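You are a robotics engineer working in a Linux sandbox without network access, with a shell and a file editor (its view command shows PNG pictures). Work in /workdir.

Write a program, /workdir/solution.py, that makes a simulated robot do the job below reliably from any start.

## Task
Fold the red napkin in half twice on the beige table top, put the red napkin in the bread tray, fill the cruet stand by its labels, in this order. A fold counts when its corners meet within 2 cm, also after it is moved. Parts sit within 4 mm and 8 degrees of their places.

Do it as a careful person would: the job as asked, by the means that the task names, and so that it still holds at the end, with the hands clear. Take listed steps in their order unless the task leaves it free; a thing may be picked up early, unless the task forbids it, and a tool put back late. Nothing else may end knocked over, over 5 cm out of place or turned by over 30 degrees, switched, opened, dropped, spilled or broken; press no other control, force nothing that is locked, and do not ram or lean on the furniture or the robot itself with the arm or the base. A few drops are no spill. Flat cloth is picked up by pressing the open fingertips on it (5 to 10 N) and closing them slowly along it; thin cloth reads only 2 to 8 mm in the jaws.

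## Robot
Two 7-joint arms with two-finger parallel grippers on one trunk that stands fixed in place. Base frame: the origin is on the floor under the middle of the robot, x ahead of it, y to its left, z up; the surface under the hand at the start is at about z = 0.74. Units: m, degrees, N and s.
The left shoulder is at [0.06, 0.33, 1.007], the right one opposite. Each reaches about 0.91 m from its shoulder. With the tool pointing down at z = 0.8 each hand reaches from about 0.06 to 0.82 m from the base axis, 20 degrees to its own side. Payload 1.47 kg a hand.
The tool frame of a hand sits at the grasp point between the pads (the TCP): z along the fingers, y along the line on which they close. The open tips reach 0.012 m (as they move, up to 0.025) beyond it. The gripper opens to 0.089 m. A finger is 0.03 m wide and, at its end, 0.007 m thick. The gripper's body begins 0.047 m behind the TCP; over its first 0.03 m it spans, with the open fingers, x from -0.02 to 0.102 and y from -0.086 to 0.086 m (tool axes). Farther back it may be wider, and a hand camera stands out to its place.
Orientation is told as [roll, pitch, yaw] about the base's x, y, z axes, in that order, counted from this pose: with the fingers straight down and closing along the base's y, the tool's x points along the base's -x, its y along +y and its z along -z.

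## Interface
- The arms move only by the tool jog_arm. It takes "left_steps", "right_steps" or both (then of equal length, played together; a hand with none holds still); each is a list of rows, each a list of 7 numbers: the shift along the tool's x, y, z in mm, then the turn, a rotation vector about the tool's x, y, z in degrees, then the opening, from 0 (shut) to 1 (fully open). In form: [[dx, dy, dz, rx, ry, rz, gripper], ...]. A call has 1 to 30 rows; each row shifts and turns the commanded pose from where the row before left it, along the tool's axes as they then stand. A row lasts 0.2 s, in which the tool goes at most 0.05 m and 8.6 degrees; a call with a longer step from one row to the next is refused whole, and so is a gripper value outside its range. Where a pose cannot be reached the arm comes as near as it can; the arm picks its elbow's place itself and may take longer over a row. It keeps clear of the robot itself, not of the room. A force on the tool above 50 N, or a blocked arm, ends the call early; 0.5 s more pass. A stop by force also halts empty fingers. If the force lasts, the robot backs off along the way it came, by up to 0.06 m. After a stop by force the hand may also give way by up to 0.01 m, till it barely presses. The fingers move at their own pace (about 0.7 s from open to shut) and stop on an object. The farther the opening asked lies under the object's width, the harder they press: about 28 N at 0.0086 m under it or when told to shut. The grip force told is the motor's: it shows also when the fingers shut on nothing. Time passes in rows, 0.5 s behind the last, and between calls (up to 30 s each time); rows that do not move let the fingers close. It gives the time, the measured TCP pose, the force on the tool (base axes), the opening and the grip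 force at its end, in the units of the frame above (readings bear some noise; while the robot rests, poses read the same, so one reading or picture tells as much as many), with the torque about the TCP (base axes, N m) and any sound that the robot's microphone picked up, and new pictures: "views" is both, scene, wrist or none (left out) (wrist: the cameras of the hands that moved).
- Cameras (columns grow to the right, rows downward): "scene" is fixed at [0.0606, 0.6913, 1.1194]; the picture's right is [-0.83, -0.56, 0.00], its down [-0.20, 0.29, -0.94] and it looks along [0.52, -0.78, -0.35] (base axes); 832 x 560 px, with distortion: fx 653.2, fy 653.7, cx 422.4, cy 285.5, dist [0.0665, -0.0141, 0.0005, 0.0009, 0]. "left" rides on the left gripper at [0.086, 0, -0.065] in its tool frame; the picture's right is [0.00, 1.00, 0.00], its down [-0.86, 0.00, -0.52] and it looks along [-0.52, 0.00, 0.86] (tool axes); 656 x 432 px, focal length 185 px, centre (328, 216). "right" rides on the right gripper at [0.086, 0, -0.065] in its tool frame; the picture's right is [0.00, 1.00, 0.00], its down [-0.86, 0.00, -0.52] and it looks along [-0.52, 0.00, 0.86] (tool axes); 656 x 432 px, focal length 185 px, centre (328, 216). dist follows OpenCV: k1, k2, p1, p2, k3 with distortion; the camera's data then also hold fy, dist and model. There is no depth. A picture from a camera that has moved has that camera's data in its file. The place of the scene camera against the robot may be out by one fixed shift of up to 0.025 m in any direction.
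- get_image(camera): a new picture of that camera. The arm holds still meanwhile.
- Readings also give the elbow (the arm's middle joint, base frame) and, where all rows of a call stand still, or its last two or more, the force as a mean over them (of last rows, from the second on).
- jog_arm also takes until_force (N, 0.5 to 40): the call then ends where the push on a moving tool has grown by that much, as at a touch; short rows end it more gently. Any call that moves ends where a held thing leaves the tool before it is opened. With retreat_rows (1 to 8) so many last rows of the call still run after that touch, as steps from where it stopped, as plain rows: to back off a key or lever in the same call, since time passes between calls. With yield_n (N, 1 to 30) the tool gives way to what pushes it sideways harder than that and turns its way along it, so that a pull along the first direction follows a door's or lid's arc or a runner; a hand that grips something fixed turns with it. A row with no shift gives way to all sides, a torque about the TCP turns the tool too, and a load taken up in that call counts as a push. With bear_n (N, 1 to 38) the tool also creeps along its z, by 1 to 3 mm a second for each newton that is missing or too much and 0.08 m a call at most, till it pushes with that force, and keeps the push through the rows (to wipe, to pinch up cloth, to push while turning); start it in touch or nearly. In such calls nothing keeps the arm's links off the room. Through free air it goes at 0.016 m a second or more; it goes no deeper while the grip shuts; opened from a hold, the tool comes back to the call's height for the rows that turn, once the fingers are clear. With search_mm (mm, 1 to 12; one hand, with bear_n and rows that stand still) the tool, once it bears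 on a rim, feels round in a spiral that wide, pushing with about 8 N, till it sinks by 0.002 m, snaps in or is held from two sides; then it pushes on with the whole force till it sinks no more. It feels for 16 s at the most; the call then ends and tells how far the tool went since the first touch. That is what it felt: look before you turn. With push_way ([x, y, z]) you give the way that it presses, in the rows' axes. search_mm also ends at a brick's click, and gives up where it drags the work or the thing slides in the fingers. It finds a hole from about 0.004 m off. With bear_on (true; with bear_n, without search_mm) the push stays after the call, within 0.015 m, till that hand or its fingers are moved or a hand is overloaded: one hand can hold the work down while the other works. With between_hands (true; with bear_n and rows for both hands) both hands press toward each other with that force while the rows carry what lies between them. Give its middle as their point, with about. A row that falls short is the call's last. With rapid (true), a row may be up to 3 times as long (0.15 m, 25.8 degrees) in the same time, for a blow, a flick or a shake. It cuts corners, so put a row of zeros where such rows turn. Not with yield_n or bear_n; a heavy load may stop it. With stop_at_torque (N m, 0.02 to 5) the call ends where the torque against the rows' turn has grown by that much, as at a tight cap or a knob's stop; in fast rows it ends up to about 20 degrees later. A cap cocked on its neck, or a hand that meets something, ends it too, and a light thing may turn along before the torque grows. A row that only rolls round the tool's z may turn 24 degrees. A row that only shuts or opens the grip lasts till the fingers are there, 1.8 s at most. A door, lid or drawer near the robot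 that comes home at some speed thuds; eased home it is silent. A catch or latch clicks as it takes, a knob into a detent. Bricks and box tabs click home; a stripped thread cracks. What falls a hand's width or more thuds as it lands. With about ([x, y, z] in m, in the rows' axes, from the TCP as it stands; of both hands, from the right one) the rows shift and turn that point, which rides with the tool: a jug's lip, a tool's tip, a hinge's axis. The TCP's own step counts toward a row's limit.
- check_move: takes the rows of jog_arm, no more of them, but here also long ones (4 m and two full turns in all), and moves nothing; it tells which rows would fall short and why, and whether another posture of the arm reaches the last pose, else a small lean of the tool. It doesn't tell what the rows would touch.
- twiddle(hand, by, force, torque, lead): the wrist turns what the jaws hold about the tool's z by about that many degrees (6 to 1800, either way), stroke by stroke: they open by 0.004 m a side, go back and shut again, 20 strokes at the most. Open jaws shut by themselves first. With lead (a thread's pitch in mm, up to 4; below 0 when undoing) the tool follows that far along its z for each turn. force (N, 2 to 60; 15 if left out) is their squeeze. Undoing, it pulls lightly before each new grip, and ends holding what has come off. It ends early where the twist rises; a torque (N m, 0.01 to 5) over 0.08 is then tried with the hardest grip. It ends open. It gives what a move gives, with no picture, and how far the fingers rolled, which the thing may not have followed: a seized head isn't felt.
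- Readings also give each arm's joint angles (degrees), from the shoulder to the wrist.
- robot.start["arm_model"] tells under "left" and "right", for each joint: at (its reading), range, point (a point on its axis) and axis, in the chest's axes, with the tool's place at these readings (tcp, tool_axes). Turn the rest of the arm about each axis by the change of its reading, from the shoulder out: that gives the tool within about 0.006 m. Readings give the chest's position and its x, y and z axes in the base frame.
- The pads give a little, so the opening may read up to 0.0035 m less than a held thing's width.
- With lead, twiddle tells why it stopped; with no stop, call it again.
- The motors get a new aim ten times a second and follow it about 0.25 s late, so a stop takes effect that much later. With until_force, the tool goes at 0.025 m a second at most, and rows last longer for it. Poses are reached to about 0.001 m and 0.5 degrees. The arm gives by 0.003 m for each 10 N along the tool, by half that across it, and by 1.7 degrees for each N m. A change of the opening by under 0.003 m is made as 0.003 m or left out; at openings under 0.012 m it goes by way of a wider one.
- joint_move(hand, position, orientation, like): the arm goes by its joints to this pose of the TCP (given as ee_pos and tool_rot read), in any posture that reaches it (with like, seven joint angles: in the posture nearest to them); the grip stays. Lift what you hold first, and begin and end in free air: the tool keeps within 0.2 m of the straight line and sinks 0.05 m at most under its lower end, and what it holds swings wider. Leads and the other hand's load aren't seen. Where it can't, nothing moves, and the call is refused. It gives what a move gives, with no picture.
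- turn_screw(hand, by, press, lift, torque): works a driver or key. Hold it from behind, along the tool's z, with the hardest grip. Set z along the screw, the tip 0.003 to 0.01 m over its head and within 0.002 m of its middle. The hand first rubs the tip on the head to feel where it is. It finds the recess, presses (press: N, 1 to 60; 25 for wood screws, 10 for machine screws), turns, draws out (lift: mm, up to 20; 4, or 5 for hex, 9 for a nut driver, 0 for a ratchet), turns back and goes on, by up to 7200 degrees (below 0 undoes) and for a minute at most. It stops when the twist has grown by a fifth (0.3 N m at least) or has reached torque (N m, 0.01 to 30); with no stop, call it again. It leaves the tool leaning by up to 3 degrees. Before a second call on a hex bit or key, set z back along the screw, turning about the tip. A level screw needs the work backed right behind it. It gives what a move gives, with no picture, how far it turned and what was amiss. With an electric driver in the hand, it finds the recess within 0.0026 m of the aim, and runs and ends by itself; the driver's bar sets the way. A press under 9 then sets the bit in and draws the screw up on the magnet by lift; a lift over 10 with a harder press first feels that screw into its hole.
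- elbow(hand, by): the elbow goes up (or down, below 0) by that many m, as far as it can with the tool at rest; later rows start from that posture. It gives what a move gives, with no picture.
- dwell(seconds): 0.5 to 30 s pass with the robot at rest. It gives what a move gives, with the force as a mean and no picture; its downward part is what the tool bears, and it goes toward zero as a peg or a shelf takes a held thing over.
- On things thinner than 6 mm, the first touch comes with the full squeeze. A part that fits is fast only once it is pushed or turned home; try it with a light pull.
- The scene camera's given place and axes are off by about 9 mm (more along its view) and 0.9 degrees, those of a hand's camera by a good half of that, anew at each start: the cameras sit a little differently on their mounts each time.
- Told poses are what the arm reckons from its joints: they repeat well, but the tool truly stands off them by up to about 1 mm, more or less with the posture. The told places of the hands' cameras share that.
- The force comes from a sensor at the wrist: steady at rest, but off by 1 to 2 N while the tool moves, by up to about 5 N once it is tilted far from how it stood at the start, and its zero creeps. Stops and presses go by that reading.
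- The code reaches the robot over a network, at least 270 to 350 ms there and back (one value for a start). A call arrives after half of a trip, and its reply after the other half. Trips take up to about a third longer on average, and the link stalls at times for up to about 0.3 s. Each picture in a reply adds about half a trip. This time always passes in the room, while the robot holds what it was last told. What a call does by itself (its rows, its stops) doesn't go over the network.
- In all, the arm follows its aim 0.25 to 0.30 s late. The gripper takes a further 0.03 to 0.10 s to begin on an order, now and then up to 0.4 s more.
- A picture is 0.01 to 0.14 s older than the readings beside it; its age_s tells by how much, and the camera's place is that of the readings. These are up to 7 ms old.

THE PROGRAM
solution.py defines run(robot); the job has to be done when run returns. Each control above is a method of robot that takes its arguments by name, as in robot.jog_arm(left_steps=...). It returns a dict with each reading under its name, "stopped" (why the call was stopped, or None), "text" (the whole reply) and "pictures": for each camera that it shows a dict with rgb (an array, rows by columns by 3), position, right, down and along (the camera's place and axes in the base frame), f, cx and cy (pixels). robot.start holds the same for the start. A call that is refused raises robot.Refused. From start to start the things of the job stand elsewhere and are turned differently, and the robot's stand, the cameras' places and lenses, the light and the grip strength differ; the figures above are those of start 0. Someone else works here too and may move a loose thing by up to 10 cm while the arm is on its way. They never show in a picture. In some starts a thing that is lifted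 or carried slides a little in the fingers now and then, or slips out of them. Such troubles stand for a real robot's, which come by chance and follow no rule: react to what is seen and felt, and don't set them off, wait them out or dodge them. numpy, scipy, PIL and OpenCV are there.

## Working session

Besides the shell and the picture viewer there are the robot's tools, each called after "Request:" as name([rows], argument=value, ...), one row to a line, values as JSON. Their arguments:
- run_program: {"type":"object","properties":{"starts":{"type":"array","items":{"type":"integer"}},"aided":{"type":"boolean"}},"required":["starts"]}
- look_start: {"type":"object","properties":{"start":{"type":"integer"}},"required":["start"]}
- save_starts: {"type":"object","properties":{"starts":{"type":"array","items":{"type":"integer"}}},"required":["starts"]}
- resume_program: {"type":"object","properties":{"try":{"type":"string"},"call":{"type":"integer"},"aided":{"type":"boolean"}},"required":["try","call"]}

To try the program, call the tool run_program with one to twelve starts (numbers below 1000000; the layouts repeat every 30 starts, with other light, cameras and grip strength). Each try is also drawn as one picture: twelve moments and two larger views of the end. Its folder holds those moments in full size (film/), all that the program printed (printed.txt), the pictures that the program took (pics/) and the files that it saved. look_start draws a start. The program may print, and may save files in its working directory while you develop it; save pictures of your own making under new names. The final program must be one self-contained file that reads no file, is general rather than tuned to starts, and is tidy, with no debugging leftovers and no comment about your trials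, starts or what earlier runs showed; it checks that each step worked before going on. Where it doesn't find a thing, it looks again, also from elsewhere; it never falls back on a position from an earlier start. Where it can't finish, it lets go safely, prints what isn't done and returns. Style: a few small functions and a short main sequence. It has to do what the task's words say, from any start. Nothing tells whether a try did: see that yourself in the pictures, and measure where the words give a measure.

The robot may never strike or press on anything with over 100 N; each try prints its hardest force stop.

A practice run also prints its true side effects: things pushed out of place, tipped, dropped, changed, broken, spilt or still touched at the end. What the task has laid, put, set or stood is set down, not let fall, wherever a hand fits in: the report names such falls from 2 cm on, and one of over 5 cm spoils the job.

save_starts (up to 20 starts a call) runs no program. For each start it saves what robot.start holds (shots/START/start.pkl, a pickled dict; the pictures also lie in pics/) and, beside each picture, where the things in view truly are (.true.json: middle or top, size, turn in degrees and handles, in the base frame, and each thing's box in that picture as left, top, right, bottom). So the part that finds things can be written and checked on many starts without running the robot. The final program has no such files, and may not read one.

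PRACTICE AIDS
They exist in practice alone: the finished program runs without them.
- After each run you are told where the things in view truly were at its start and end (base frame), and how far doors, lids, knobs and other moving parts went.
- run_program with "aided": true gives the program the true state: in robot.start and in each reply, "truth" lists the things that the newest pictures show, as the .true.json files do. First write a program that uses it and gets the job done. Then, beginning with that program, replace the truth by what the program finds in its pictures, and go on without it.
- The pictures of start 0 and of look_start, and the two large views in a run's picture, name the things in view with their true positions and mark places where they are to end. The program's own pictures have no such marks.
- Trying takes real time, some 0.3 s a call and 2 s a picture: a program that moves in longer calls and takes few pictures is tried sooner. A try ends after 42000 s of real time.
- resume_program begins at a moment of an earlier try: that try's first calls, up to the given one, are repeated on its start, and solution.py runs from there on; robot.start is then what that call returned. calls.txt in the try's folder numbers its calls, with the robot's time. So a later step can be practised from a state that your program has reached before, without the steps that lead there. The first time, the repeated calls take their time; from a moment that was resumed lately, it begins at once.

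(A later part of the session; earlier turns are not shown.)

```bash
cd /workdir; cat src/b_rig.py src/c_find.py
```

```text
# ---------------------------------------------------------------- cameras

class View:
    """One picture of a hand's camera, put right by how the camera sits on its mount (mm and degrees, picture axes)."""

    def __init__(self, picture, mount=np.zeros(6)):
        axes = np.c_[picture["right"], picture["down"], picture["along"]]
        self.position, self.axes = picture["position"] + axes @ mount[:3] / 1000, axes @ turned(mount[3:])
        self.focal, self.middle = picture["f"], vec(picture["cx"], picture["cy"]) - 0.5
        self.rgb = picture["rgb"].astype(np.float32)
        self.clear = np.ones(self.rgb.shape[:2], np.float32)
        self.tones = cv2.GaussianBlur(np.log(self.rgb + 20), (0, 0), 0.6)
        self.warmth = self.tones[..., 0] - self.tones[..., 2]
        down, right = np.gradient(self.tones, axis=(0, 1))
        self.slopes = np.stack([(right * right).sum(2), (right * down).sum(2), (down * down).sum(2)], -1)

    def hide_fingers(self, tcp, tool, width):
        """Mark the pixels that the fingers, and anything between them, may cover."""
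        tip, half = 0.012 if width > 0.085 else 0.026, width / 2
        finger = np.array([(0.017, 0, 0), (0.017, 0.011, 0), (0.017, 0.014, -0.025), (0.02, 0.04, -0.036),
                           (0.02, 0.05, -0.055), (-0.017, 0, -0.055), (-0.017, -0.001, 0)]) + (0, half, tip)
        shapes = [self.project(tcp + finger * (1, side, 1) @ tool.T).astype(np.int32) for side in (-1, 1)]
        for shape in shapes if width > 0.045 else [np.concatenate(shapes)]:
            cv2.fillConvexPoly(self.clear, cv2.convexHull(shape), 0)
        self.clear[shapes[0][4, 1]:] = 0
        return self

    def balance(self, table):
        """Measure colours against the table top's, as (brightness, red less green, green less blue)."""
        points = at_height(table + grid(np.arange(-0.35, 0.12, 0.01), np.arange(-0.35, 0.35, 0.01)), TABLE_Z)
        colours = self.tones @ np.float32([[1 / 3, 1, 0], [1 / 3, -1, 1], [1 / 3, 0, -1]])
        self.colours = colours - np.median(self.sample(colours, points)[self.sees(points)], 0)
        return self

    def project(self, points):
        rays = (points - self.position) @ self.axes
        return self.middle + self.focal * rays[..., :2] / np.maximum(rays[..., 2:], 1e-3)

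    def sample(self, image, points):
        """An image derived from the picture, read at these points; 0 outside it."""
        pixels = self.project(points).astype(np.float32).reshape(-1, 1, 2)
        parts = [cv2.remap(image, pixels[i:i + 30000], None, cv2.INTER_LINEAR) for i in range(0, len(pixels), 30000)]
        return np.concatenate(parts).reshape(points.shape[:-1] + image.shape[2:])

    def sees(self, points):
        return self.sample(self.clear, points) > 0.99


# Stretches of an open finger's outline as its camera sees it (tool axes, mm).
FINGER_OUTLINE = np.array([[(15, 50.2, 10.1), (15, 48, 10.1)], [(10, 44.5, 10), (-10, 44.5, 10)],
                           [(-15, 44.9, 7), (-15, 44.9, -16)], [(15, 53.1, -18), (15, 52.7, -6)],
                           [(15, 52.1, 2), (15, 52, 9)]]) / 1000


def calibrate(pictures, tcp, tool):
    """How the camera sits on its mount, from where its open fingers show in the pictures."""
    view = View(pictures[-1])
    bright = np.max([p["rgb"].mean(2) for p in pictures], 0)
    lines = tcp + np.stack([FINGER_OUTLINE, FINGER_OUTLINE[:, ::-1] * (1, -1, 1)]).reshape(-1, 2, 3) @ tool.T
    points = (np.linspace(lines[:, 0], lines[:, 1], 5, axis=1).reshape(-1, 3) - view.position) @ view.axes
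    outward = left_of(unit(view.project(lines[:, 1]) - view.project(lines[:, 0]))).repeat(5, 0)

    def pixels(mount):
        rays = (points - mount[..., None, :3] / 1000) @ turned(mount[..., 3:])
        return view.middle + view.focal * rays[..., :2] / rays[..., 2:]

    def shade(where):
        return np.log(map_coordinates(bright, [where[..., 1], where[..., 0]], order=1) + 10)

    mounts, steps = grid(*[np.arange(-21, 22, 1.5)] * 3, *[[0]] * 3), np.linspace(-3.5, 3.5, 29)
    mount = mounts[(shade(pixels(mounts) + 1.5 * outward) - shade(pixels(mounts) - 1.5 * outward)).sum(1).argmax()]
    for _ in range(5):
        rise = np.maximum(np.diff(shade(pixels(mount)[:, None] + steps[:, None] * outward[:, None])), 0) ** 2 + 1e-9
        edge = pixels(mount) + outward * (rise @ (steps[1:] + steps[:-1]) / 2 / rise.sum(1))[:, None]
        mount = least_squares(lambda guess: np.r_[((pixels(guess) - edge) * outward).sum(1), (4, 2, 1.5) * guess[3:]],
                              mount, loss="soft_l1", f_scale=0.5).x
    return mount


# ---------------------------------------------------------------- motion

class Rig:
    """The robot, its latest readings, and what is known about its cameras and the table's place."""

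    def __init__(self, robot):
        self.robot, self.reading = robot, robot.start
        self.arms = {hand: Arm(robot.start, hand) for hand in HANDS}
        self.opening = dict.fromkeys(HANDS, OPEN)
        self.mounts, self.table = dict.fromkeys(HANDS, np.zeros(6)), None

    def call(self, control, **arguments):
        self.reading = getattr(self.robot, control)(**arguments)
        return self.reading["stopped"]

    def joints(self, hand):
        return vec(self.reading[hand + "_joint angles"])

    def width(self, hand):
        return self.reading[hand + "_grip_width"]

    def tool(self, hand):
        return Rotation.from_euler("xyz", self.reading[hand + "_tool_rot"], degrees=True).as_matrix() @ DOWN

    def pose(self, hand):
        tcp, tool = vec(self.reading[hand + "_ee_pos"]), self.tool(hand)
        lean = np.degrees(np.arccos(min(1, -tool[2, 2]))) * unit(tool[:2, 2])
        spin = bearing(turned([-lean[1], lean[0], 0]) @ tool[:, 0])
        arm = self.arms[hand]
        return vec(tcp, wrap(spin, bearing(tcp - arm.shoulder) + arm.sign * self.joints(hand)[6]), lean)

    def picture(self, hand):
        return self.robot.get_image(camera=hand)["pictures"][hand]

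    def look(self, hand):
        view = View(self.picture(hand), self.mounts[hand])
        return view.hide_fingers(self.pose(hand)[:3], self.tool(hand), self.width(hand))

    def move(self, ways, step=0.04, **options):
        """Take each hand along straight lines through its waypoints; returns why it stopped early, if it did.

        A waypoint may give: to (the pose or its first part), by (a shift), z, spin, lean, opening, rows.
        """
        ways = {hand: way if isinstance(way, list) else [way] for hand, way in ways.items()}
        paths = {hand: [vec(self.pose(hand), self.opening[hand])] for hand in ways}
        for points in itertools.zip_longest(*ways.values(), fillvalue={}):
            goals = [waypoint(path[-1], point) for path, point in zip(paths.values(), points)]
            spans = [goal - path[-1] for path, goal in zip(paths.values(), goals)]
            count = max([p.get("rows", 1) for p in points] + [norm(s[:3]) / step for s in spans]
                        + [(abs(s[3]) + norm(s[4:6])) / 8 for s in spans])
            for path, goal in zip(paths.values(), goals):
                path.extend(np.linspace(path[-1], goal, int(np.ceil(count)) + 1)[1:])
        rows = {hand: as_rows(np.array(path)) for hand, path in paths.items()}
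        for first in range(0, len(next(iter(rows.values()))), 30):
            part = {hand: rows[hand][first:first + 30] for hand in rows}
            stopped = self.call("jog_arm", **{hand + "_steps": part[hand] for hand in part}, **options)
            self.opening.update({hand: part[hand][-1][6] * OPEN for hand in part})
            if stopped:
                return stopped
            slack = 0.03 if "bear_n" in options else 0.012
            if any(norm(self.pose(hand)[:3] - paths[hand][first + len(part[hand])][:3]) > slack for hand in part):
                log('SHORT', [(h, self.pose(h), paths[h][-1]) for h in part])
                return "fell short"
        return None

    def swing(self, hand, joints, halvings=2):
        """Go straight to a posture by the joints, in shorter legs if the robot refuses."""
        tcp, tool = self.arms[hand].forward(joints[None])[:2]
        angles = Rotation.from_matrix(tool[0] @ DOWN).as_euler("xyz", degrees=True)
        try:
            return self.call("joint_move", hand=hand, position=tcp[0].tolist(), orientation=angles.tolist(),
                             like=joints.tolist())
        except self.robot.Refused:
            if not halvings:
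                return "refused"
        return self.swing(hand, (self.joints(hand) + joints) / 2, halvings - 1) or self.swing(hand, joints, halvings - 1)

    def go_to(self, hand, joints):
        """Bring a raised hand to a posture, round the furniture and the other arm."""
        other = other_hand(hand)
        centres, radii = self.arms[other].balls(self.joints(other)[None])
        boxes = [box(centre, (0, 0, 0), rounding=radius) for centre, radius in zip(centres[0], radii) if radius > 0.025]
        if self.table is not None:
            boxes += furniture(self.table) + [box(vec(self.table, TABLE_Z), (0.38, 0.36, 0.1))]
        for _ in range(3):
            if np.abs(joints - self.joints(hand)).max() < 3:
                return
            if not any(self.swing(hand, stop) for stop in self.arms[hand].route(self.joints(hand), joints, boxes)):
                return
            self.move({hand: dict(by=(0, 0.03 * np.sign(0.05 - self.pose(hand)[1]), 0.03))})
        raise Failed(f"the {hand} arm finds no way")

    def travel(self, hand, pose):
        """Go to a pose through free air, with the elbow as square as the furniture allows."""
        arm, swings = self.arms[hand], vec(0, -20, -40)
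        joints, reached = arm.inverse(np.tile(arm.in_reach(pose), (3, 1)), swings)
        room = np.minimum(arm.clearance(joints, OPEN, [] if self.table is None else furniture(self.table)), 0.03)
        self.go_to(hand, joints[np.where(reached, room + 1e-4 * swings, -1).argmax()])

    def travel_both(self, poses):
        for hand in sorted(HANDS, key=lambda hand: self.pose(hand)[2]):
            self.travel(hand, poses[hand])

    def rest(self, hand):
        """Bring a raised hand to its resting place, out of the other one's way."""
        if hand == "left":
            self.travel(hand, vec(0.28, 0.42, 1.1, 20, 0, 0))
        else:
            self.go_to(hand, FOLDED)


def other_hand(hand):
    return HANDS[hand == "left"]


def waypoint(state, point):
    """The pose and opening that a waypoint asks for, starting from state."""
    state = state.copy()
    for key, first in (("to", 0), ("z", 2), ("spin", 3), ("lean", 4), ("opening", 6)):
        if key in point:
            state[first:first + np.size(point[key])] = point[key]
    state[:3] += point.get("by", 0)
    return state


def as_rows(path):
    tools = tool_axes(path)
    shifts = (np.diff(path[:, :3], axis=0)[:, None] @ tools[:-1])[:, 0]
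    turns = Rotation.from_matrix(tools[:-1].mT @ tools[1:]).as_rotvec(degrees=True)
    return np.c_[1000 * shifts, turns, np.clip(path[1:, 6] / OPEN, 0, 1)].tolist()


# ---------------------------------------------------------------- finding rigid things

SHORT, TALL = 0.062, 0.095
CRUETS = {"salt": SHORT, "pepper": SHORT, "oil": TALL, "vinegar": TALL, "herbs": SHORT}
BODY_COLOURS = {"salt": (-0.14, -0.01, -0.03), "pepper": (-0.85, 0, -0.02), "oil": (-0.5, 0.13, 0.54),
                "vinegar": (-0.75, 0.17, 0.04), "herbs": (-0.68, -0.33, 0.24)}
LABEL_COLOURS = {"salt": (0.01, -0.05, -0.12), "pepper": (-0.4, -0.05, -0.14), "oil": (-0.38, 0.1, 0.78),
                 "vinegar": (-0.33, 0.09, -0.07), "herbs": (-0.18, -0.22, 0.02)}
RING_PITCH, RING_FLOOR, RING_TOP = 0.05, 0.005, 0.025


def edge_score(views, outline):
    """How well outlines follow edges in the views, from 0 to 1; outline(view) gives their points and tangents."""
    total, seen, most = 0, 0, 0
    for view in views:
        points, tangents = outline(view)
        u, v = np.moveaxis(unit(view.project(points + 0.002 * tangents) - view.project(points)), -1, 0)
        uu, uv, vv = np.moveaxis(view.sample(view.slopes, points), -1, 0)
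        along = uu * u * u + 2 * uv * u * v + vv * v * v
        rise = np.maximum(np.sqrt(np.abs(uu + vv - along)) - np.sqrt(np.abs(along)), 0)
        weight = view.sees(points)
        total, seen, most = total + (weight * rise / (rise + 0.08)).sum(-1), seen + weight.sum(-1), points.shape[-2]
    return total / np.maximum(seen, 0.8 * most * min(len(views), 2))


def refine(score, guess, steps):
    """Climb from a guess to the nearest top of score; returns the place and its score."""
    offsets = grid(*[(0, -1, 1, -2, 2)] * len(guess)) * steps
    for scale in (0.5, 0.25, 0.1):
        values = score(guess + scale * offsets)
        guess = guess + scale * offsets[values.argmax()]
    return guess, values.max()


def search(score, middle, reach, steps):
    """The best place within reach of middle, and its score."""
    places = middle + grid(*[np.arange(-r, r + s / 2, s) for r, s in zip(reach, steps)])
    values = np.concatenate([score(places[i:i + 3000]) for i in range(0, len(places), 3000)])
    return max((refine(score, place, steps) for place in places[np.argsort(-values)[:4]]), key=lambda hit: hit[1])


def placed(places, points, directions=False):
    """Points (or directions) of a thing's own frame, for the thing standing at each (x, y, turn)."""
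    turned_points = points @ turned(np.outer(places[:, 2], UP)).mT
    return turned_points if directions else turned_points + np.c_[places[:, :2], np.full(len(places), TABLE_Z)][:, None]


def segments(ends, count):
    """Points and tangents along straight lines."""
    ends = np.array(ends, float)
    points = np.linspace(ends[:, 0], ends[:, 1], count, axis=1)
    return points.reshape(-1, 3), unit(ends[:, 1] - ends[:, 0]).repeat(count, 0)


def circle(centre, radius, count):
    out = np.c_[heading(np.arange(count) * 360 / count), np.zeros(count)]
    return centre + radius * out, np.cross(UP, out)


def find_shape(views, parts, middle, reach, steps):
    """Where a thing with these outline parts stands, as (x, y, turn), and how well it fits there."""
    points, tangents = (np.concatenate(column) for column in zip(*parts))

    def score(places):
        outline = placed(places, points), placed(places, tangents, directions=True)
        return edge_score(views, lambda view: outline)

    return search(score, middle, reach, vec(steps))


def find_table(views):
    """The table's middle, from its near and left edges."""
    edges = segments([[(-0.378, -0.1, 0), (-0.378, 0.34, 0)], [(-0.36, 0.359, 0), (0.1, 0.359, 0)]], 25)
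    return find_shape(views, [edges], vec(0.63, 0.02, 0), (0.14, 0.14, 0), (0.003, 0.003, 1))


def find_tray(views, middle, reach):
    sides = [[turned(turn * UP) @ (0.115, y, 0.035) for y in (-0.09, 0.09)] for turn in range(0, 360, 90)]
    return find_shape(views, [segments(sides, 8)], middle, reach, (0.005, 0.005, 3))


def tray_box(tray):
    return box(vec(tray[:2], TABLE_Z), (0.1, 0.1, 0.018), (0, 0, tray[2]), 0.018)


def slots(stand, x=0.0, z=RING_FLOOR):
    """The five places along the stand, from left to right."""
    return placed(stand[None], np.array([(x, RING_PITCH * (2 - i), z) for i in range(5)]))[0]


def find_stand(views, middle, reach):
    """The stand's middle ring and its turn, from the rims of the rings and the frames of the labels."""
    parts = []
    for y in RING_PITCH * np.arange(-2, 3):
        parts.append(circle(vec(0, y, RING_TOP), 0.0185, 8))
        parts.append(segments([[(x, y - 0.014, 0.004), (x, y + 0.014, 0.004)] for x in (-0.0265, -0.0405)], 2))
        parts.append(segments([[(-0.03, y + s, 0.004), (-0.037, y + s, 0.004)] for s in (-0.022, 0.022)], 2))
    return find_shape(views, parts, middle, reach, (0.003, 0.003, 1.5))


def read_labels(views, stand):
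    """Which ring belongs to each cruet, from the colours of the labels."""
    points = slots(stand, -0.0335, 0.004)[:, None] + np.outer(np.linspace(-0.017, 0.017, 9), vec(heading(stand[2] + 90), 0))
    seen = np.concatenate([view.sees(points) for view in views], 1)
    colours = np.concatenate([view.sample(view.colours, points) for view in views], 1)
    misfit = [(likeness(colours, colour) * seen).sum(1) / np.maximum(seen.sum(1), 1) for colour in LABEL_COLOURS.values()]
    return dict(zip(LABEL_COLOURS, linear_sum_assignment(misfit, maximize=True)[1]))


def likeness(colours, colour):
    return np.exp(-0.5 * norm((colours - colour) / (vec(0.33, 0.07, 0.09) + vec(0, 0.2, 0.2) * np.abs(colour))) ** 2)


def cap_outline(feet, height, wider=0.0):
    """Points and tangents round the caps of cruets that stand with their feet at these points."""
    points, tangents = circle((height - 0.0045) * UP, (0.0135 if height == SHORT else 0.0085) + wider, 12)
    return feet[:, None] + points, tangents


def cap_contrast(view, feet, height, margin):
    """How much cooler in colour than its surroundings the place of each cap is, from -1 to 1."""
    inner, outer = (view.sample(view.warmth, cap_outline(feet, height, wider)[0]) for wider in (-margin, margin))
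    return np.tanh((outer - inner) / 0.12).mean(1)


def cap_fit(view, feet, height):
    """How well a cap seen from close by fits at each place."""
    rim, beside = (edge_score([view], lambda _: cap_outline(feet, height, wider)) for wider in (0, 0.003))
    return cap_contrast(view, feet, height, 0.0015) + rim - 0.5 * beside


def cruet_signs(views, feet, name):
    """How well the cap, the sides and the colour of a cruet show at each place; near views count most."""
    values, weights, height = [], [], CRUETS[name]
    for view in views:
        towards = unit(view.position - feet - 0.04 * UP) * (1, 1, 0)
        levels, across = np.outer(vec(0.28, 0.43, 0.58) * height, UP), 0.0155 * np.cross(UP, unit(towards))
        front = (feet + 0.014 * unit(towards))[:, None] + levels
        sides = np.concatenate([(feet + side * across)[:, None] + levels for side in (-1, 1)], 1)
        values.append([cap_contrast(view, feet, height, 0.003), edge_score([view], lambda _: (sides, UP)),
                       likeness(view.sample(view.colours, front), BODY_COLOURS[name]).mean(1)])
        slant = view.sees(front).all(1) * np.clip(4 * norm(towards) - 0.5, 0, 1)
        weights.append(np.minimum(0.33 / norm(view.position - feet), 1) ** 2
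                       * [view.sees(cap_outline(feet, height, 0.003)[0]).all(1), slant, slant])
    return (np.array(values) * weights).sum(0) / np.maximum(np.sum(weights, 0), 1)


def find_cruets(views, table, stand, tray):
    """The feet of the cruets that stand upright on the table or in the stand."""
    feet = at_height(table + grid(np.arange(-0.37, 0.22, 0.004), np.arange(-0.35, 0.355, 0.004)), TABLE_Z)
    free = (norm(feet[:, None] - slots(stand)).min(1) > 0.032) & (distance_to(feet + 0.018 * UP, [tray_box(tray)]) > 0.004)
    feet = np.concatenate([feet[free], slots(stand)])
    scores, found = {}, {}
    for name in CRUETS:
        cap, sides, colour = cruet_signs(views, feet, name)
        scores[name] = (1.3 * cap + 0.55 * sides + 0.4 * colour) * np.minimum(colour + 0.6, 1)
    while scores:
        name = max(scores, key=lambda name: scores[name].max())
        score = scores.pop(name)
        log('  cruet', name, feet[score.argmax()], round(score.max(), 2))
        if score.max() > 0.75:
            found[name] = feet[score.argmax()]
            scores = {other: score * (norm(feet - found[name]) > 0.028) for other, score in scores.items()}
    return found
```

```bash
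cd /workdir; cat src/d_napkin.py src/e_cruets.py
```

```text
# ---------------------------------------------------------------- seeing the napkin

SIDE = 0.32


def spread_place(table):
    """Where the napkin is spread: on the table's near left quarter, and nearer its edge if the table is far off."""
    return table + (np.interp(table[0], (0.66, 0.71), (-0.175, -0.198)), 0.17)


def redness(view):
    return view.tones @ np.float32([1, -2, 1])


def cloth_box(views, table):
    """A list with the box round the napkin, if it is in sight."""
    try:
        centre, size, turn = cv2.minAreaRect(np.float32(Napkin(views, table + (-0.15, 0.05)).outline))
    except Failed:
        return []
    return [box(vec(centre, TABLE_Z), vec(size, 0.12) / 2, turn * UP)]


class Napkin:
    """The napkin's outline where all views agree on it, anticlockwise with a point every 2 mm."""

    def __init__(self, views, middle, z=TABLE_Z + 0.002):
        cells = grid(*[np.arange(-0.3, 0.3, 0.001)] * 2) + middle
        points = np.c_[cells, np.full(len(cells), z)]
        seen = np.array([view.sees(points) for view in views])
        red = np.array([view.sample(redness(view), points) for view in views]) > 0.25
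        mask = ((red | ~seen).all(0) & seen.any(0)).reshape(600, 600).astype(np.uint8)
        mask = cv2.morphologyEx(mask, cv2.MORPH_OPEN, np.ones((3, 3)))
        contours = cv2.findContours(mask, cv2.RETR_EXTERNAL, cv2.CHAIN_APPROX_NONE)[0]
        contour = max(contours, key=cv2.contourArea, default=np.zeros((1, 1, 2), np.int32))
        self.area = cv2.contourArea(contour) * 1e-6 / SIDE ** 2
        if self.area < 0.08:
            raise Failed("the napkin is not in sight")
        line = gaussian_filter1d(cells[0] + 0.001 * contour[:, 0, ::-1], 1.5, axis=0, mode="wrap")
        run = np.r_[0, np.cumsum(norm(np.diff(line, axis=0)))]
        self.outline = np.stack([np.interp(np.arange(0, run[-1], 0.002), run, part) for part in line.T], 1)

    def at(self, index):
        return self.outline[index % len(self.outline)]

    def angles(self, span):
        """The inner angle at every point of the outline, measured over span points each way."""
        ahead, back = (np.roll(self.outline, shift, 0) - self.outline for shift in (-span, span))
        return (bearing(back) - bearing(ahead)) % 360

    def tips(self):
        angles = self.angles(12)
        return np.flatnonzero((angles == minimum_filter1d(angles, 31, mode="wrap")) & (angles < 135))

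    def straight_run(self, tip, way):
        """For how many points the outline runs nearly straight on from a tip."""
        points = self.at(tip + way * np.arange(166)) - self.at(tip)
        bulge = np.tril(np.abs(left_of(unit(points)) @ points.T)).max(1)
        return int(np.argmax(np.r_[bulge > 0.004 + 0.03 * norm(points), True])) - 1

    def corner(self, way, among=True):
        """The outermost corner in a direction, where the two edges that lead to it cross."""
        index = np.where(among, self.outline @ way, -np.inf).argmax()
        lines = [(self.at(index + side * np.arange(4, 11)).mean(0), self.at(index + side * np.arange(11, 18)).mean(0))
                 for side in (-1, 1)]
        normals = np.array([left_of(unit(b - a)) for a, b in lines])
        crossing = np.linalg.lstsq(normals, [n @ a for n, (a, b) in zip(normals, lines)])[0]
        return crossing if norm(crossing - self.at(index)) < 0.008 else self.at(index)

    def corners(self):
        """The four outermost corners, anticlockwise from the near right one."""
        turn = wrap(cv2.minAreaRect(np.float32(1000 * self.outline))[2], 0, 90)
        return np.array([self.corner(way) for way in heading(turn + vec(-135, -45, 45, 135))])

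    def crossings(self, point, way):
        """Where a line through the napkin crosses its outline."""
        off, along = np.abs((self.outline - point) @ left_of(way)), (self.outline - self.outline.mean(0)) @ way
        ends = self.outline[[np.where(side * along > 0, off, 1).argmin() for side in (-1, 1)]]
        return point + np.outer((ends - point) @ way, way)

    def missing(self):
        """How much of each corner is missing, going by the middles of its two edges."""
        corners, normals, levels = self.corners(), [], []
        for a, b in zip(corners, np.roll(corners, -1, 0)):
            ends = self.outline[norm(self.outline - (a + np.outer([0.25, 0.75], b - a))[:, None]).argmin(1)]
            normals.append(left_of(unit(ends[1] - ends[0])))
            levels.append(normals[-1] @ ends[0])
        crossings = [np.linalg.lstsq([normals[i - 1], normals[i]], [levels[i - 1], levels[i]])[0] for i in range(4)]
        return norm(np.array(crossings)[:, None] - self.outline).min(1)

    def flaws(self):
        """How much the right, far, left and near edges lack, in length and at their corners."""
        missing = self.missing()
        return np.maximum(missing, np.roll(missing, -1)) + np.maximum(0.312 - side_lengths(self.corners()), 0)


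def side_lengths(corners):
    return norm(np.roll(corners, -1, 0) - corners)


def lookouts(rig, middle):
    return {hand: arm.in_reach(vec(middle + (0, 0.1 * arm.sign), 1.03, 90 * arm.sign, 0, 0)) for hand, arm in rig.arms.items()}


def gather(rig, middle):
    """Bring both hands, from wherever they are, over the napkin's place."""
    rig.travel_both(lookouts(rig, middle))


def look_at_napkin(rig, middle):
    rig.move({hand: dict(to=pose, opening=OPEN) for hand, pose in lookouts(rig, middle).items()})
    return Napkin([rig.look(hand) for hand in HANDS], middle)


# ---------------------------------------------------------------- the scene

class Scene:
    """Where things were last seen: the stand and the tray as (x, y, turn), the cruets by their feet."""

    def __init__(self, views, table):
        self.table, self.spread = table, spread_place(table)
        for reach in (0.03, 0.12):
            self.stand, stand_fit = find_stand(views, vec(table + (0.05, 0.03), 0), (reach, reach, 8))
            if stand_fit > 0.42:
                break
        self.tray, tray_fit = find_tray(views, vec(table + (-0.19, -0.15), 0), (0.1, 0.12, 45))
        self.tray[2] = wrap(self.tray[2], 0, 90)
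        self.rings, self.cruets = read_labels(views, self.stand), find_cruets(views, table, self.stand, self.tray)
        self.cloth = cloth_box(views, table)
        self.sure = stand_fit > 0.35 and tray_fit > 0.4
        log('SCENE', self.stand, round(stand_fit, 2), self.tray, round(tray_fit, 2), list(map(int, self.rings.values()))); compare(self)

    def slot(self, name):
        return slots(self.stand)[self.rings[name]]

    def waiting(self):
        """The cruets that are not in their rings."""
        return [name for name in CRUETS if name not in self.cruets or norm(self.cruets[name] - self.slot(name)) > 0.02]

    def obstacles(self, *but):
        things = {name: box(foot, (0.004, 0.004, CRUETS[name] - 0.01), rounding=0.013) for name, foot in self.cruets.items()}
        things["rings"] = box(vec(self.stand[:2], TABLE_Z), (0.022, 0.122, RING_TOP), (0, 0, self.stand[2]))
        things["plate"] = box(slots(self.stand, -0.009, 0)[2], (0.034, 0.128, 0.004), (0, 0, self.stand[2]))
        things["tray"] = tray_box(self.tray)
        return furniture(self.table) + [thing for name, thing in things.items() if name not in but]


def find_bearings(rig):
    """Calibrate both hands' cameras and find the table."""
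    first = {hand: rig.robot.start["pictures"][hand] for hand in HANDS}
    for y in (0.22, 0.3, 0.14):
        rig.travel("left", vec(0.4, y, 1.1, 90, 0, 0))
        rig.mounts["left"] = calibrate([first["left"], rig.picture("left")], rig.pose("left")[:3], rig.tool("left"))
        table, fit = find_table([rig.look("left")])
        log('TABLE', table, round(fit, 2), TRUTH.get('beige table top', {}).get('top'))
        if fit > 0.4:
            break
    else:
        raise Failed("the table is not in sight")
    rig.table = table[:2]
    rig.travel("right", vec(rig.table + (-0.07, 0), 1.0, -90, 0, 0))
    rig.mounts["right"] = calibrate([first["right"], rig.picture("right")], rig.pose("right")[:3], rig.tool("right"))


def survey(rig):
    """Look the table over with both hands, and again from elsewhere if something is not found."""
    views = []
    rig.robot.tag = f'survey{rig.robot.calls}'
    for x, stations in ((-0.07, [(0.25, 0), (0.12, -0.1), (0, -0.19)]), (-0.17, [(0.05, -0.15), (0.25, 0.03)])):
        for station in stations:
            poses = {hand: arm.in_reach(vec(rig.table + (x, y), 1.0, 90 * arm.sign, 0, 0))
                     for (hand, arm), y in zip(rig.arms.items(), station)}
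            if not views:
                rig.travel_both(poses)
            rig.move({hand: dict(to=poses[hand], opening=OPEN) for hand in HANDS})
            views += [rig.look(hand).balance(rig.table) for hand in HANDS]
        scene = Scene(views, rig.table)
        if scene.sure and len(scene.cruets) == len(CRUETS):
            break
    if not scene.sure:
        raise Failed("the cruet stand or the bread tray is not in sight")
    return scene


# ---------------------------------------------------------------- moving cruets

GRIP_HEIGHT, LOOK_Z, TRAVEL_Z, WIDE, LOOSE = 0.047, 0.87, 0.93, 0.046, 0.040
Carry = namedtuple("Carry", "merit name hand tilt posture pick_spin place_spin")


def hold_pose(foot, spin, tilt):
    """Hand poses that hold an upright cruet with its foot at this point."""
    spin = np.asarray(spin)[..., None]
    pose = np.concatenate([foot + 0 * spin, spin, tilt * heading(spin[..., 0])], -1)
    pose[..., :3] += GRIP_HEIGHT * UP - 0.008 * tool_axes(pose)[..., 2]
    return pose


def holds_at(arm, foot, tilt, opening, boxes):
    """Spins for holding a cruet there, and by spin and elbow swing their merits and the postures above."""
    offsets, swings = np.arange(-135, 136, 15), [0] if arm.sign > 0 else [0, -20, -40]
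    spins, (offset, swing) = bearing(foot[:2] - arm.shoulder[:2]) + offsets, grid(offsets, swings).T
    poses = hold_pose(foot, spins.repeat(len(swings)), tilt)
    (low, low_ok), (high, high_ok) = (arm.inverse(poses + rise * np.eye(6)[2], swing) for rise in (0, TRAVEL_Z - poses[0, 2]))
    room = arm.clearance(np.linspace(low, high, 4).reshape(-1, 7), opening, boxes).reshape(4, -1).min(0)
    merit = np.minimum(room, 0.015) - 1e-4 * abs(tilt) - 1e-5 * np.abs(offset) - 3e-5 * np.abs(swing)
    return spins, np.where(low_ok & high_ok, merit, -1).reshape(len(spins), -1), high.reshape(len(spins), -1, 7)


def plan_carry(rig, scene, name, source, target):
    """The roomiest way for one hand to take a cruet from source to target."""
    plans, boxes = [Carry(-1, name, *[None] * 5)], scene.obstacles(name, "rings", "plate")
    for (hand, arm), tilt in itertools.product(rig.arms.items(), (0, 15, 28, 40)):
        if norm(np.array([source, target])[:, :2] - arm.shoulder[:2]).max() < 0.73 + 0.004 * tilt and max(plan.merit for plan in plans) < 0.014 - 1e-4 * tilt:
            pick_spins, pick, postures = holds_at(arm, source, tilt, WIDE, boxes)
            place_spins, place, _ = holds_at(arm, target, tilt, LOOSE, boxes)
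            turn = np.abs(pick_spins[:, None] - place_spins)[..., None]
            merits = (0.9 * np.minimum(pick[:, None], place) + 0.1 * np.maximum(pick[:, None], place)
                      - 1e-5 * turn - 5e-4 * np.maximum(turn * tilt / 40 - 70, 0))
            i, j, swing = np.unravel_index(merits.argmax(), merits.shape)
            plans.append(Carry(merits.max(), name, hand, tilt, postures[i, swing], pick_spins[i], place_spins[j]))
    return max(plans, key=lambda plan: plan.merit)


def plan_parking(rig, scene, name, near, suits):
    """A plan and a target for moving a cruet to a free place that suits, as near to a point as may be."""
    spots = at_height(scene.table + grid(np.arange(-0.335, 0.09, 0.02), np.arange(-0.32, 0.33, 0.02)), TABLE_Z)
    spots = spots[suits(spots)]
    liking = np.minimum(distance_to(spots + 0.015 * UP, scene.obstacles(name) + scene.cloth), 0.055) - 0.04 * norm(spots - near)
    options = []
    while len(options) < 6 and not any(plan.merit > 0.005 for plan, _ in options):
        spot = spots[liking.argmax()]
        options.append((plan_carry(rig, scene, name, scene.cruets[name], spot), spot))
        liking[norm(spots - spot) < 0.05] = -1
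    return max(options, key=lambda option: option[0].merit)


def low_way(arm, scene, plan, source, target, spins):
    """Hand poses that carry a cruet from source to target, round or just over what stands between."""
    share, lifts = np.linspace(0, 1, 14)[:, None], vec(0.016, 0.042, 0.055, 0.085, 0.115)
    bends = at_height(grid(*[np.arange(-0.6, 0.61, 0.15)] * 2), 0)[:, None]
    tracks = source + share * (target - source) + share * (1 - share) * bends
    feet = tracks + lifts[:, None, None, None] * UP
    poses = hold_pose(feet, np.linspace(*spins, 14) + 0 * feet[..., 0], plan.tilt)
    boxes = scene.obstacles(plan.name) + scene.cloth
    room = np.minimum(room_for(*hand_balls(poses[..., :3], tool_axes(poses), 0.032), boxes),
                      room_for(feet[..., None, :] + np.outer((0.01, 0.04), UP), 0.019, boxes))
    level = maximum_filter1d(np.argmax((room > 0.006) | (lifts == lifts[-1])[:, None, None], 0), 3)
    off_table = (np.abs(tracks - vec(scene.table, TABLE_Z)) > (0.35, 0.34, 1)).any((1, 2))
    cost = (norm(np.diff(tracks, axis=1)) * (0.02 + lifts[level[:, 1:]])).sum(1) + off_table
    ways = [poses[level[k], k, range(14)] for k in np.argsort(cost)[:20]] + [poses[-1, len(bends) // 2]]
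    for way in ways:
        joints, reached = arm.inverse(way, plan.posture[2])
        if reached.all() and arm.clearance(joints, 0.032, furniture(scene.table)).min() > 0:
            break
    log('  way', (way[:, 2] - TABLE_Z - GRIP_HEIGHT).round(2))
    return way


def holding(rig, hand):
    return 0.026 < rig.width(hand) < 0.036


def pick_up(rig, scene, plan):
    """Take a close look at a cruet and grip it; returns its foot, or None if it is not there."""
    hand, foot = plan.hand, scene.cruets[plan.name]
    rig.go_to(hand, plan.posture)
    rig.move({hand: dict(to=hold_pose(foot, plan.pick_spin, plan.tilt), z=LOOK_Z, opening=OPEN)})
    rig.robot.tag = plan.name + '-low'
    view = rig.look(hand)
    place, fit = search(lambda places: cap_fit(view, at_height(places, foot[2]), CRUETS[plan.name]),
                        foot[:2], (0.01, 0.01), vec(0.002, 0.002))
    log('  low', round(fit, 2), err(plan.name, place))
    if fit < 0.7:
        return None
    foot = at_height(place, foot[2])
    pose = hold_pose(foot, plan.pick_spin, plan.tilt)
    if (rig.move({hand: [dict(to=pose[:2], opening=WIDE, rows=2), dict(z=foot[2] + CRUETS[plan.name] + 0.02, rows=2)]})
            or rig.move({hand: dict(to=pose)}, until_force=4)):
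        return None
    rig.move({hand: dict(opening=0)})
    return foot if holding(rig, hand) else None


def set_down(rig, hand, pose, in_ring):
    """Lower the held cruet until it stands, feeling for the ring's mouth if it lands on the rim."""
    rig.move({hand: dict(to=pose, by=(0, 0, 0.031 if in_ring else 0.012))}, step=0.02)
    rig.move({hand: dict(to=pose, by=(0, 0, -0.008))}, until_force=3, step=0.003)
    log('  down dz', round(rig.pose(hand)[2] - pose[2], 4), rig.width(hand))
    if in_ring and holding(rig, hand) and rig.pose(hand)[2] > pose[2] + 0.012:
        rig.move({hand: dict(rows=3)}, bear_n=6, search_mm=6, push_way=(rig.tool(hand).T @ -UP).tolist())
        log('  SEARCH dz', round(rig.pose(hand)[2] - pose[2], 4))
    return holding(rig, hand) and rig.pose(hand)[2] < pose[2] + 0.012


def look_at_stand(rig, scene, hand):
    """Find the stand anew from close by, with the hand that is to fill it."""
    rig.travel(hand, vec(scene.stand[:2] + (-0.1, 0.04 * rig.arms[hand].sign), 0.9, 0, 12, 0))
    rig.robot.tag = 'stand'
    stand, fit = find_stand([rig.look(hand)], scene.stand, (0.015, 0.015, 6))
    log('  stand', stand, round(fit, 2), err('stand', stand[:2] - 0.009 * heading(stand[2])))
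    seated = [name for name in CRUETS if name not in scene.waiting()]
    scene.stand = stand
    scene.cruets.update({name: scene.slot(name) for name in seated})
    return fit > 0.3


def move_cruet(rig, scene, plan, spot=None):
    """Carry a cruet to a spot on the table, or else into its ring; tells whether it stands there now."""
    log('MOVE', plan.name, plan.hand, plan.tilt, round(plan.merit, 3), 'spins', round(plan.pick_spin), round(plan.place_spin), spot, 't', rig.reading['time'])
    hand, done = plan.hand, False
    rig.rest(other_hand(hand))
    if spot is None and not look_at_stand(rig, scene, hand):
        return False
    target = scene.slot(plan.name) if spot is None else spot
    if (source := pick_up(rig, scene, plan)) is not None:
        way = low_way(rig.arms[hand], scene, plan, source, target, (plan.pick_spin, plan.place_spin))
        if not rig.move({hand: [dict(to=pose) for pose in way]}, step=0.03):
            done = set_down(rig, hand, hold_pose(target, plan.place_spin, plan.tilt), spot is None)
        if not done and holding(rig, hand):
            put_back(rig, scene, plan, source)
    rig.move({hand: dict(opening=max(LOOSE, rig.width(hand)))})
    rig.move({hand: [dict(z=LOOK_Z + 0.01, rows=4), dict(z=TRAVEL_Z, opening=OPEN)]})
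    scene.cruets[plan.name] = target
    peek(rig, plan.name + '-done', hand); log('  END', done, err(plan.name, target))
    return done


def put_back(rig, scene, plan, source):
    """Return the held cruet to where it came from."""
    pose = hold_pose(source, plan.pick_spin, plan.tilt)
    log('  PUT BACK')
    here = rig.pose(plan.hand)
    way = hold_pose(np.linspace(at_height(here, TABLE_Z), source, 8) + 0.12 * UP, np.linspace(here[3], pose[3], 8), plan.tilt)
    rig.move({plan.hand: [dict(to=stop) for stop in way]}, step=0.03)
    set_down(rig, plan.hand, pose, source[2] > TABLE_Z + 0.002)


def out_of_the_way(scene, name, feet):
    """Whether a cruet there leaves room for working the napkin."""
    zone = box(vec(scene.table + (-0.17, 0.16), TABLE_Z), (0.2, 0.2, 1))
    return distance_to(feet, [zone]) > (0.03 if CRUETS[name] == SHORT else 0.08)


def make_room(rig, scene):
    """Set aside the cruets that stand where the napkin is to be folded."""
    for _ in range(8):
        options = [plan_parking(rig, scene, name, foot, lambda spots: out_of_the_way(scene, name, spots + (-0.003, 0.025, 0)))
                   for name, foot in scene.cruets.items() if not out_of_the_way(scene, name, foot)]
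        plan, spot = max(options, key=lambda option: option[0].merit, default=(None, None))
        if plan is None or plan.merit < -0.004:
            break
        if not move_cruet(rig, scene, plan, spot):
            scene = survey(rig)
    return scene


def next_carry(rig, scene, relayed):
    """The next cruet to move, the short ones first; one that no hand can bring to its ring goes to a spot in front."""
    options, front = [], vec(scene.stand[:2] - (0.15, 0), TABLE_Z)
    for name in sorted((name for name in scene.waiting() if name in scene.cruets), key=CRUETS.get):
        options.append((plan_carry(rig, scene, name, scene.cruets[name], scene.slot(name)), None))
        if options[-1][0].merit < 0 and name not in relayed:
            options.append(plan_parking(rig, scene, name, front, lambda spots: spots[:, 0] < scene.stand[0] - 0.08))
        if options[-1][0].merit > 0:
            break
    plan, spot = max(options, key=lambda option: option[0].merit, default=(None, None))
    if plan is None or plan.merit < -0.025:
        raise Failed("out of sight or reach: " + ", ".join(scene.waiting()))
    return plan, spot


def fill_stand(rig):
    """Put each cruet in the ring with its label, and check the stand with a last survey."""
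    scene, relayed, setbacks = survey(rig), [], 0
    while scene.waiting():
        if setbacks > 6:
            raise Failed("not in the stand: " + ", ".join(scene.waiting()))
        plan, spot = next_carry(rig, scene, relayed)
        done = move_cruet(rig, scene, plan, spot)
        if done and spot is not None:
            relayed.append(plan.name)
        if not done or not scene.waiting():
            scene, setbacks = survey(rig), setbacks + 1
```

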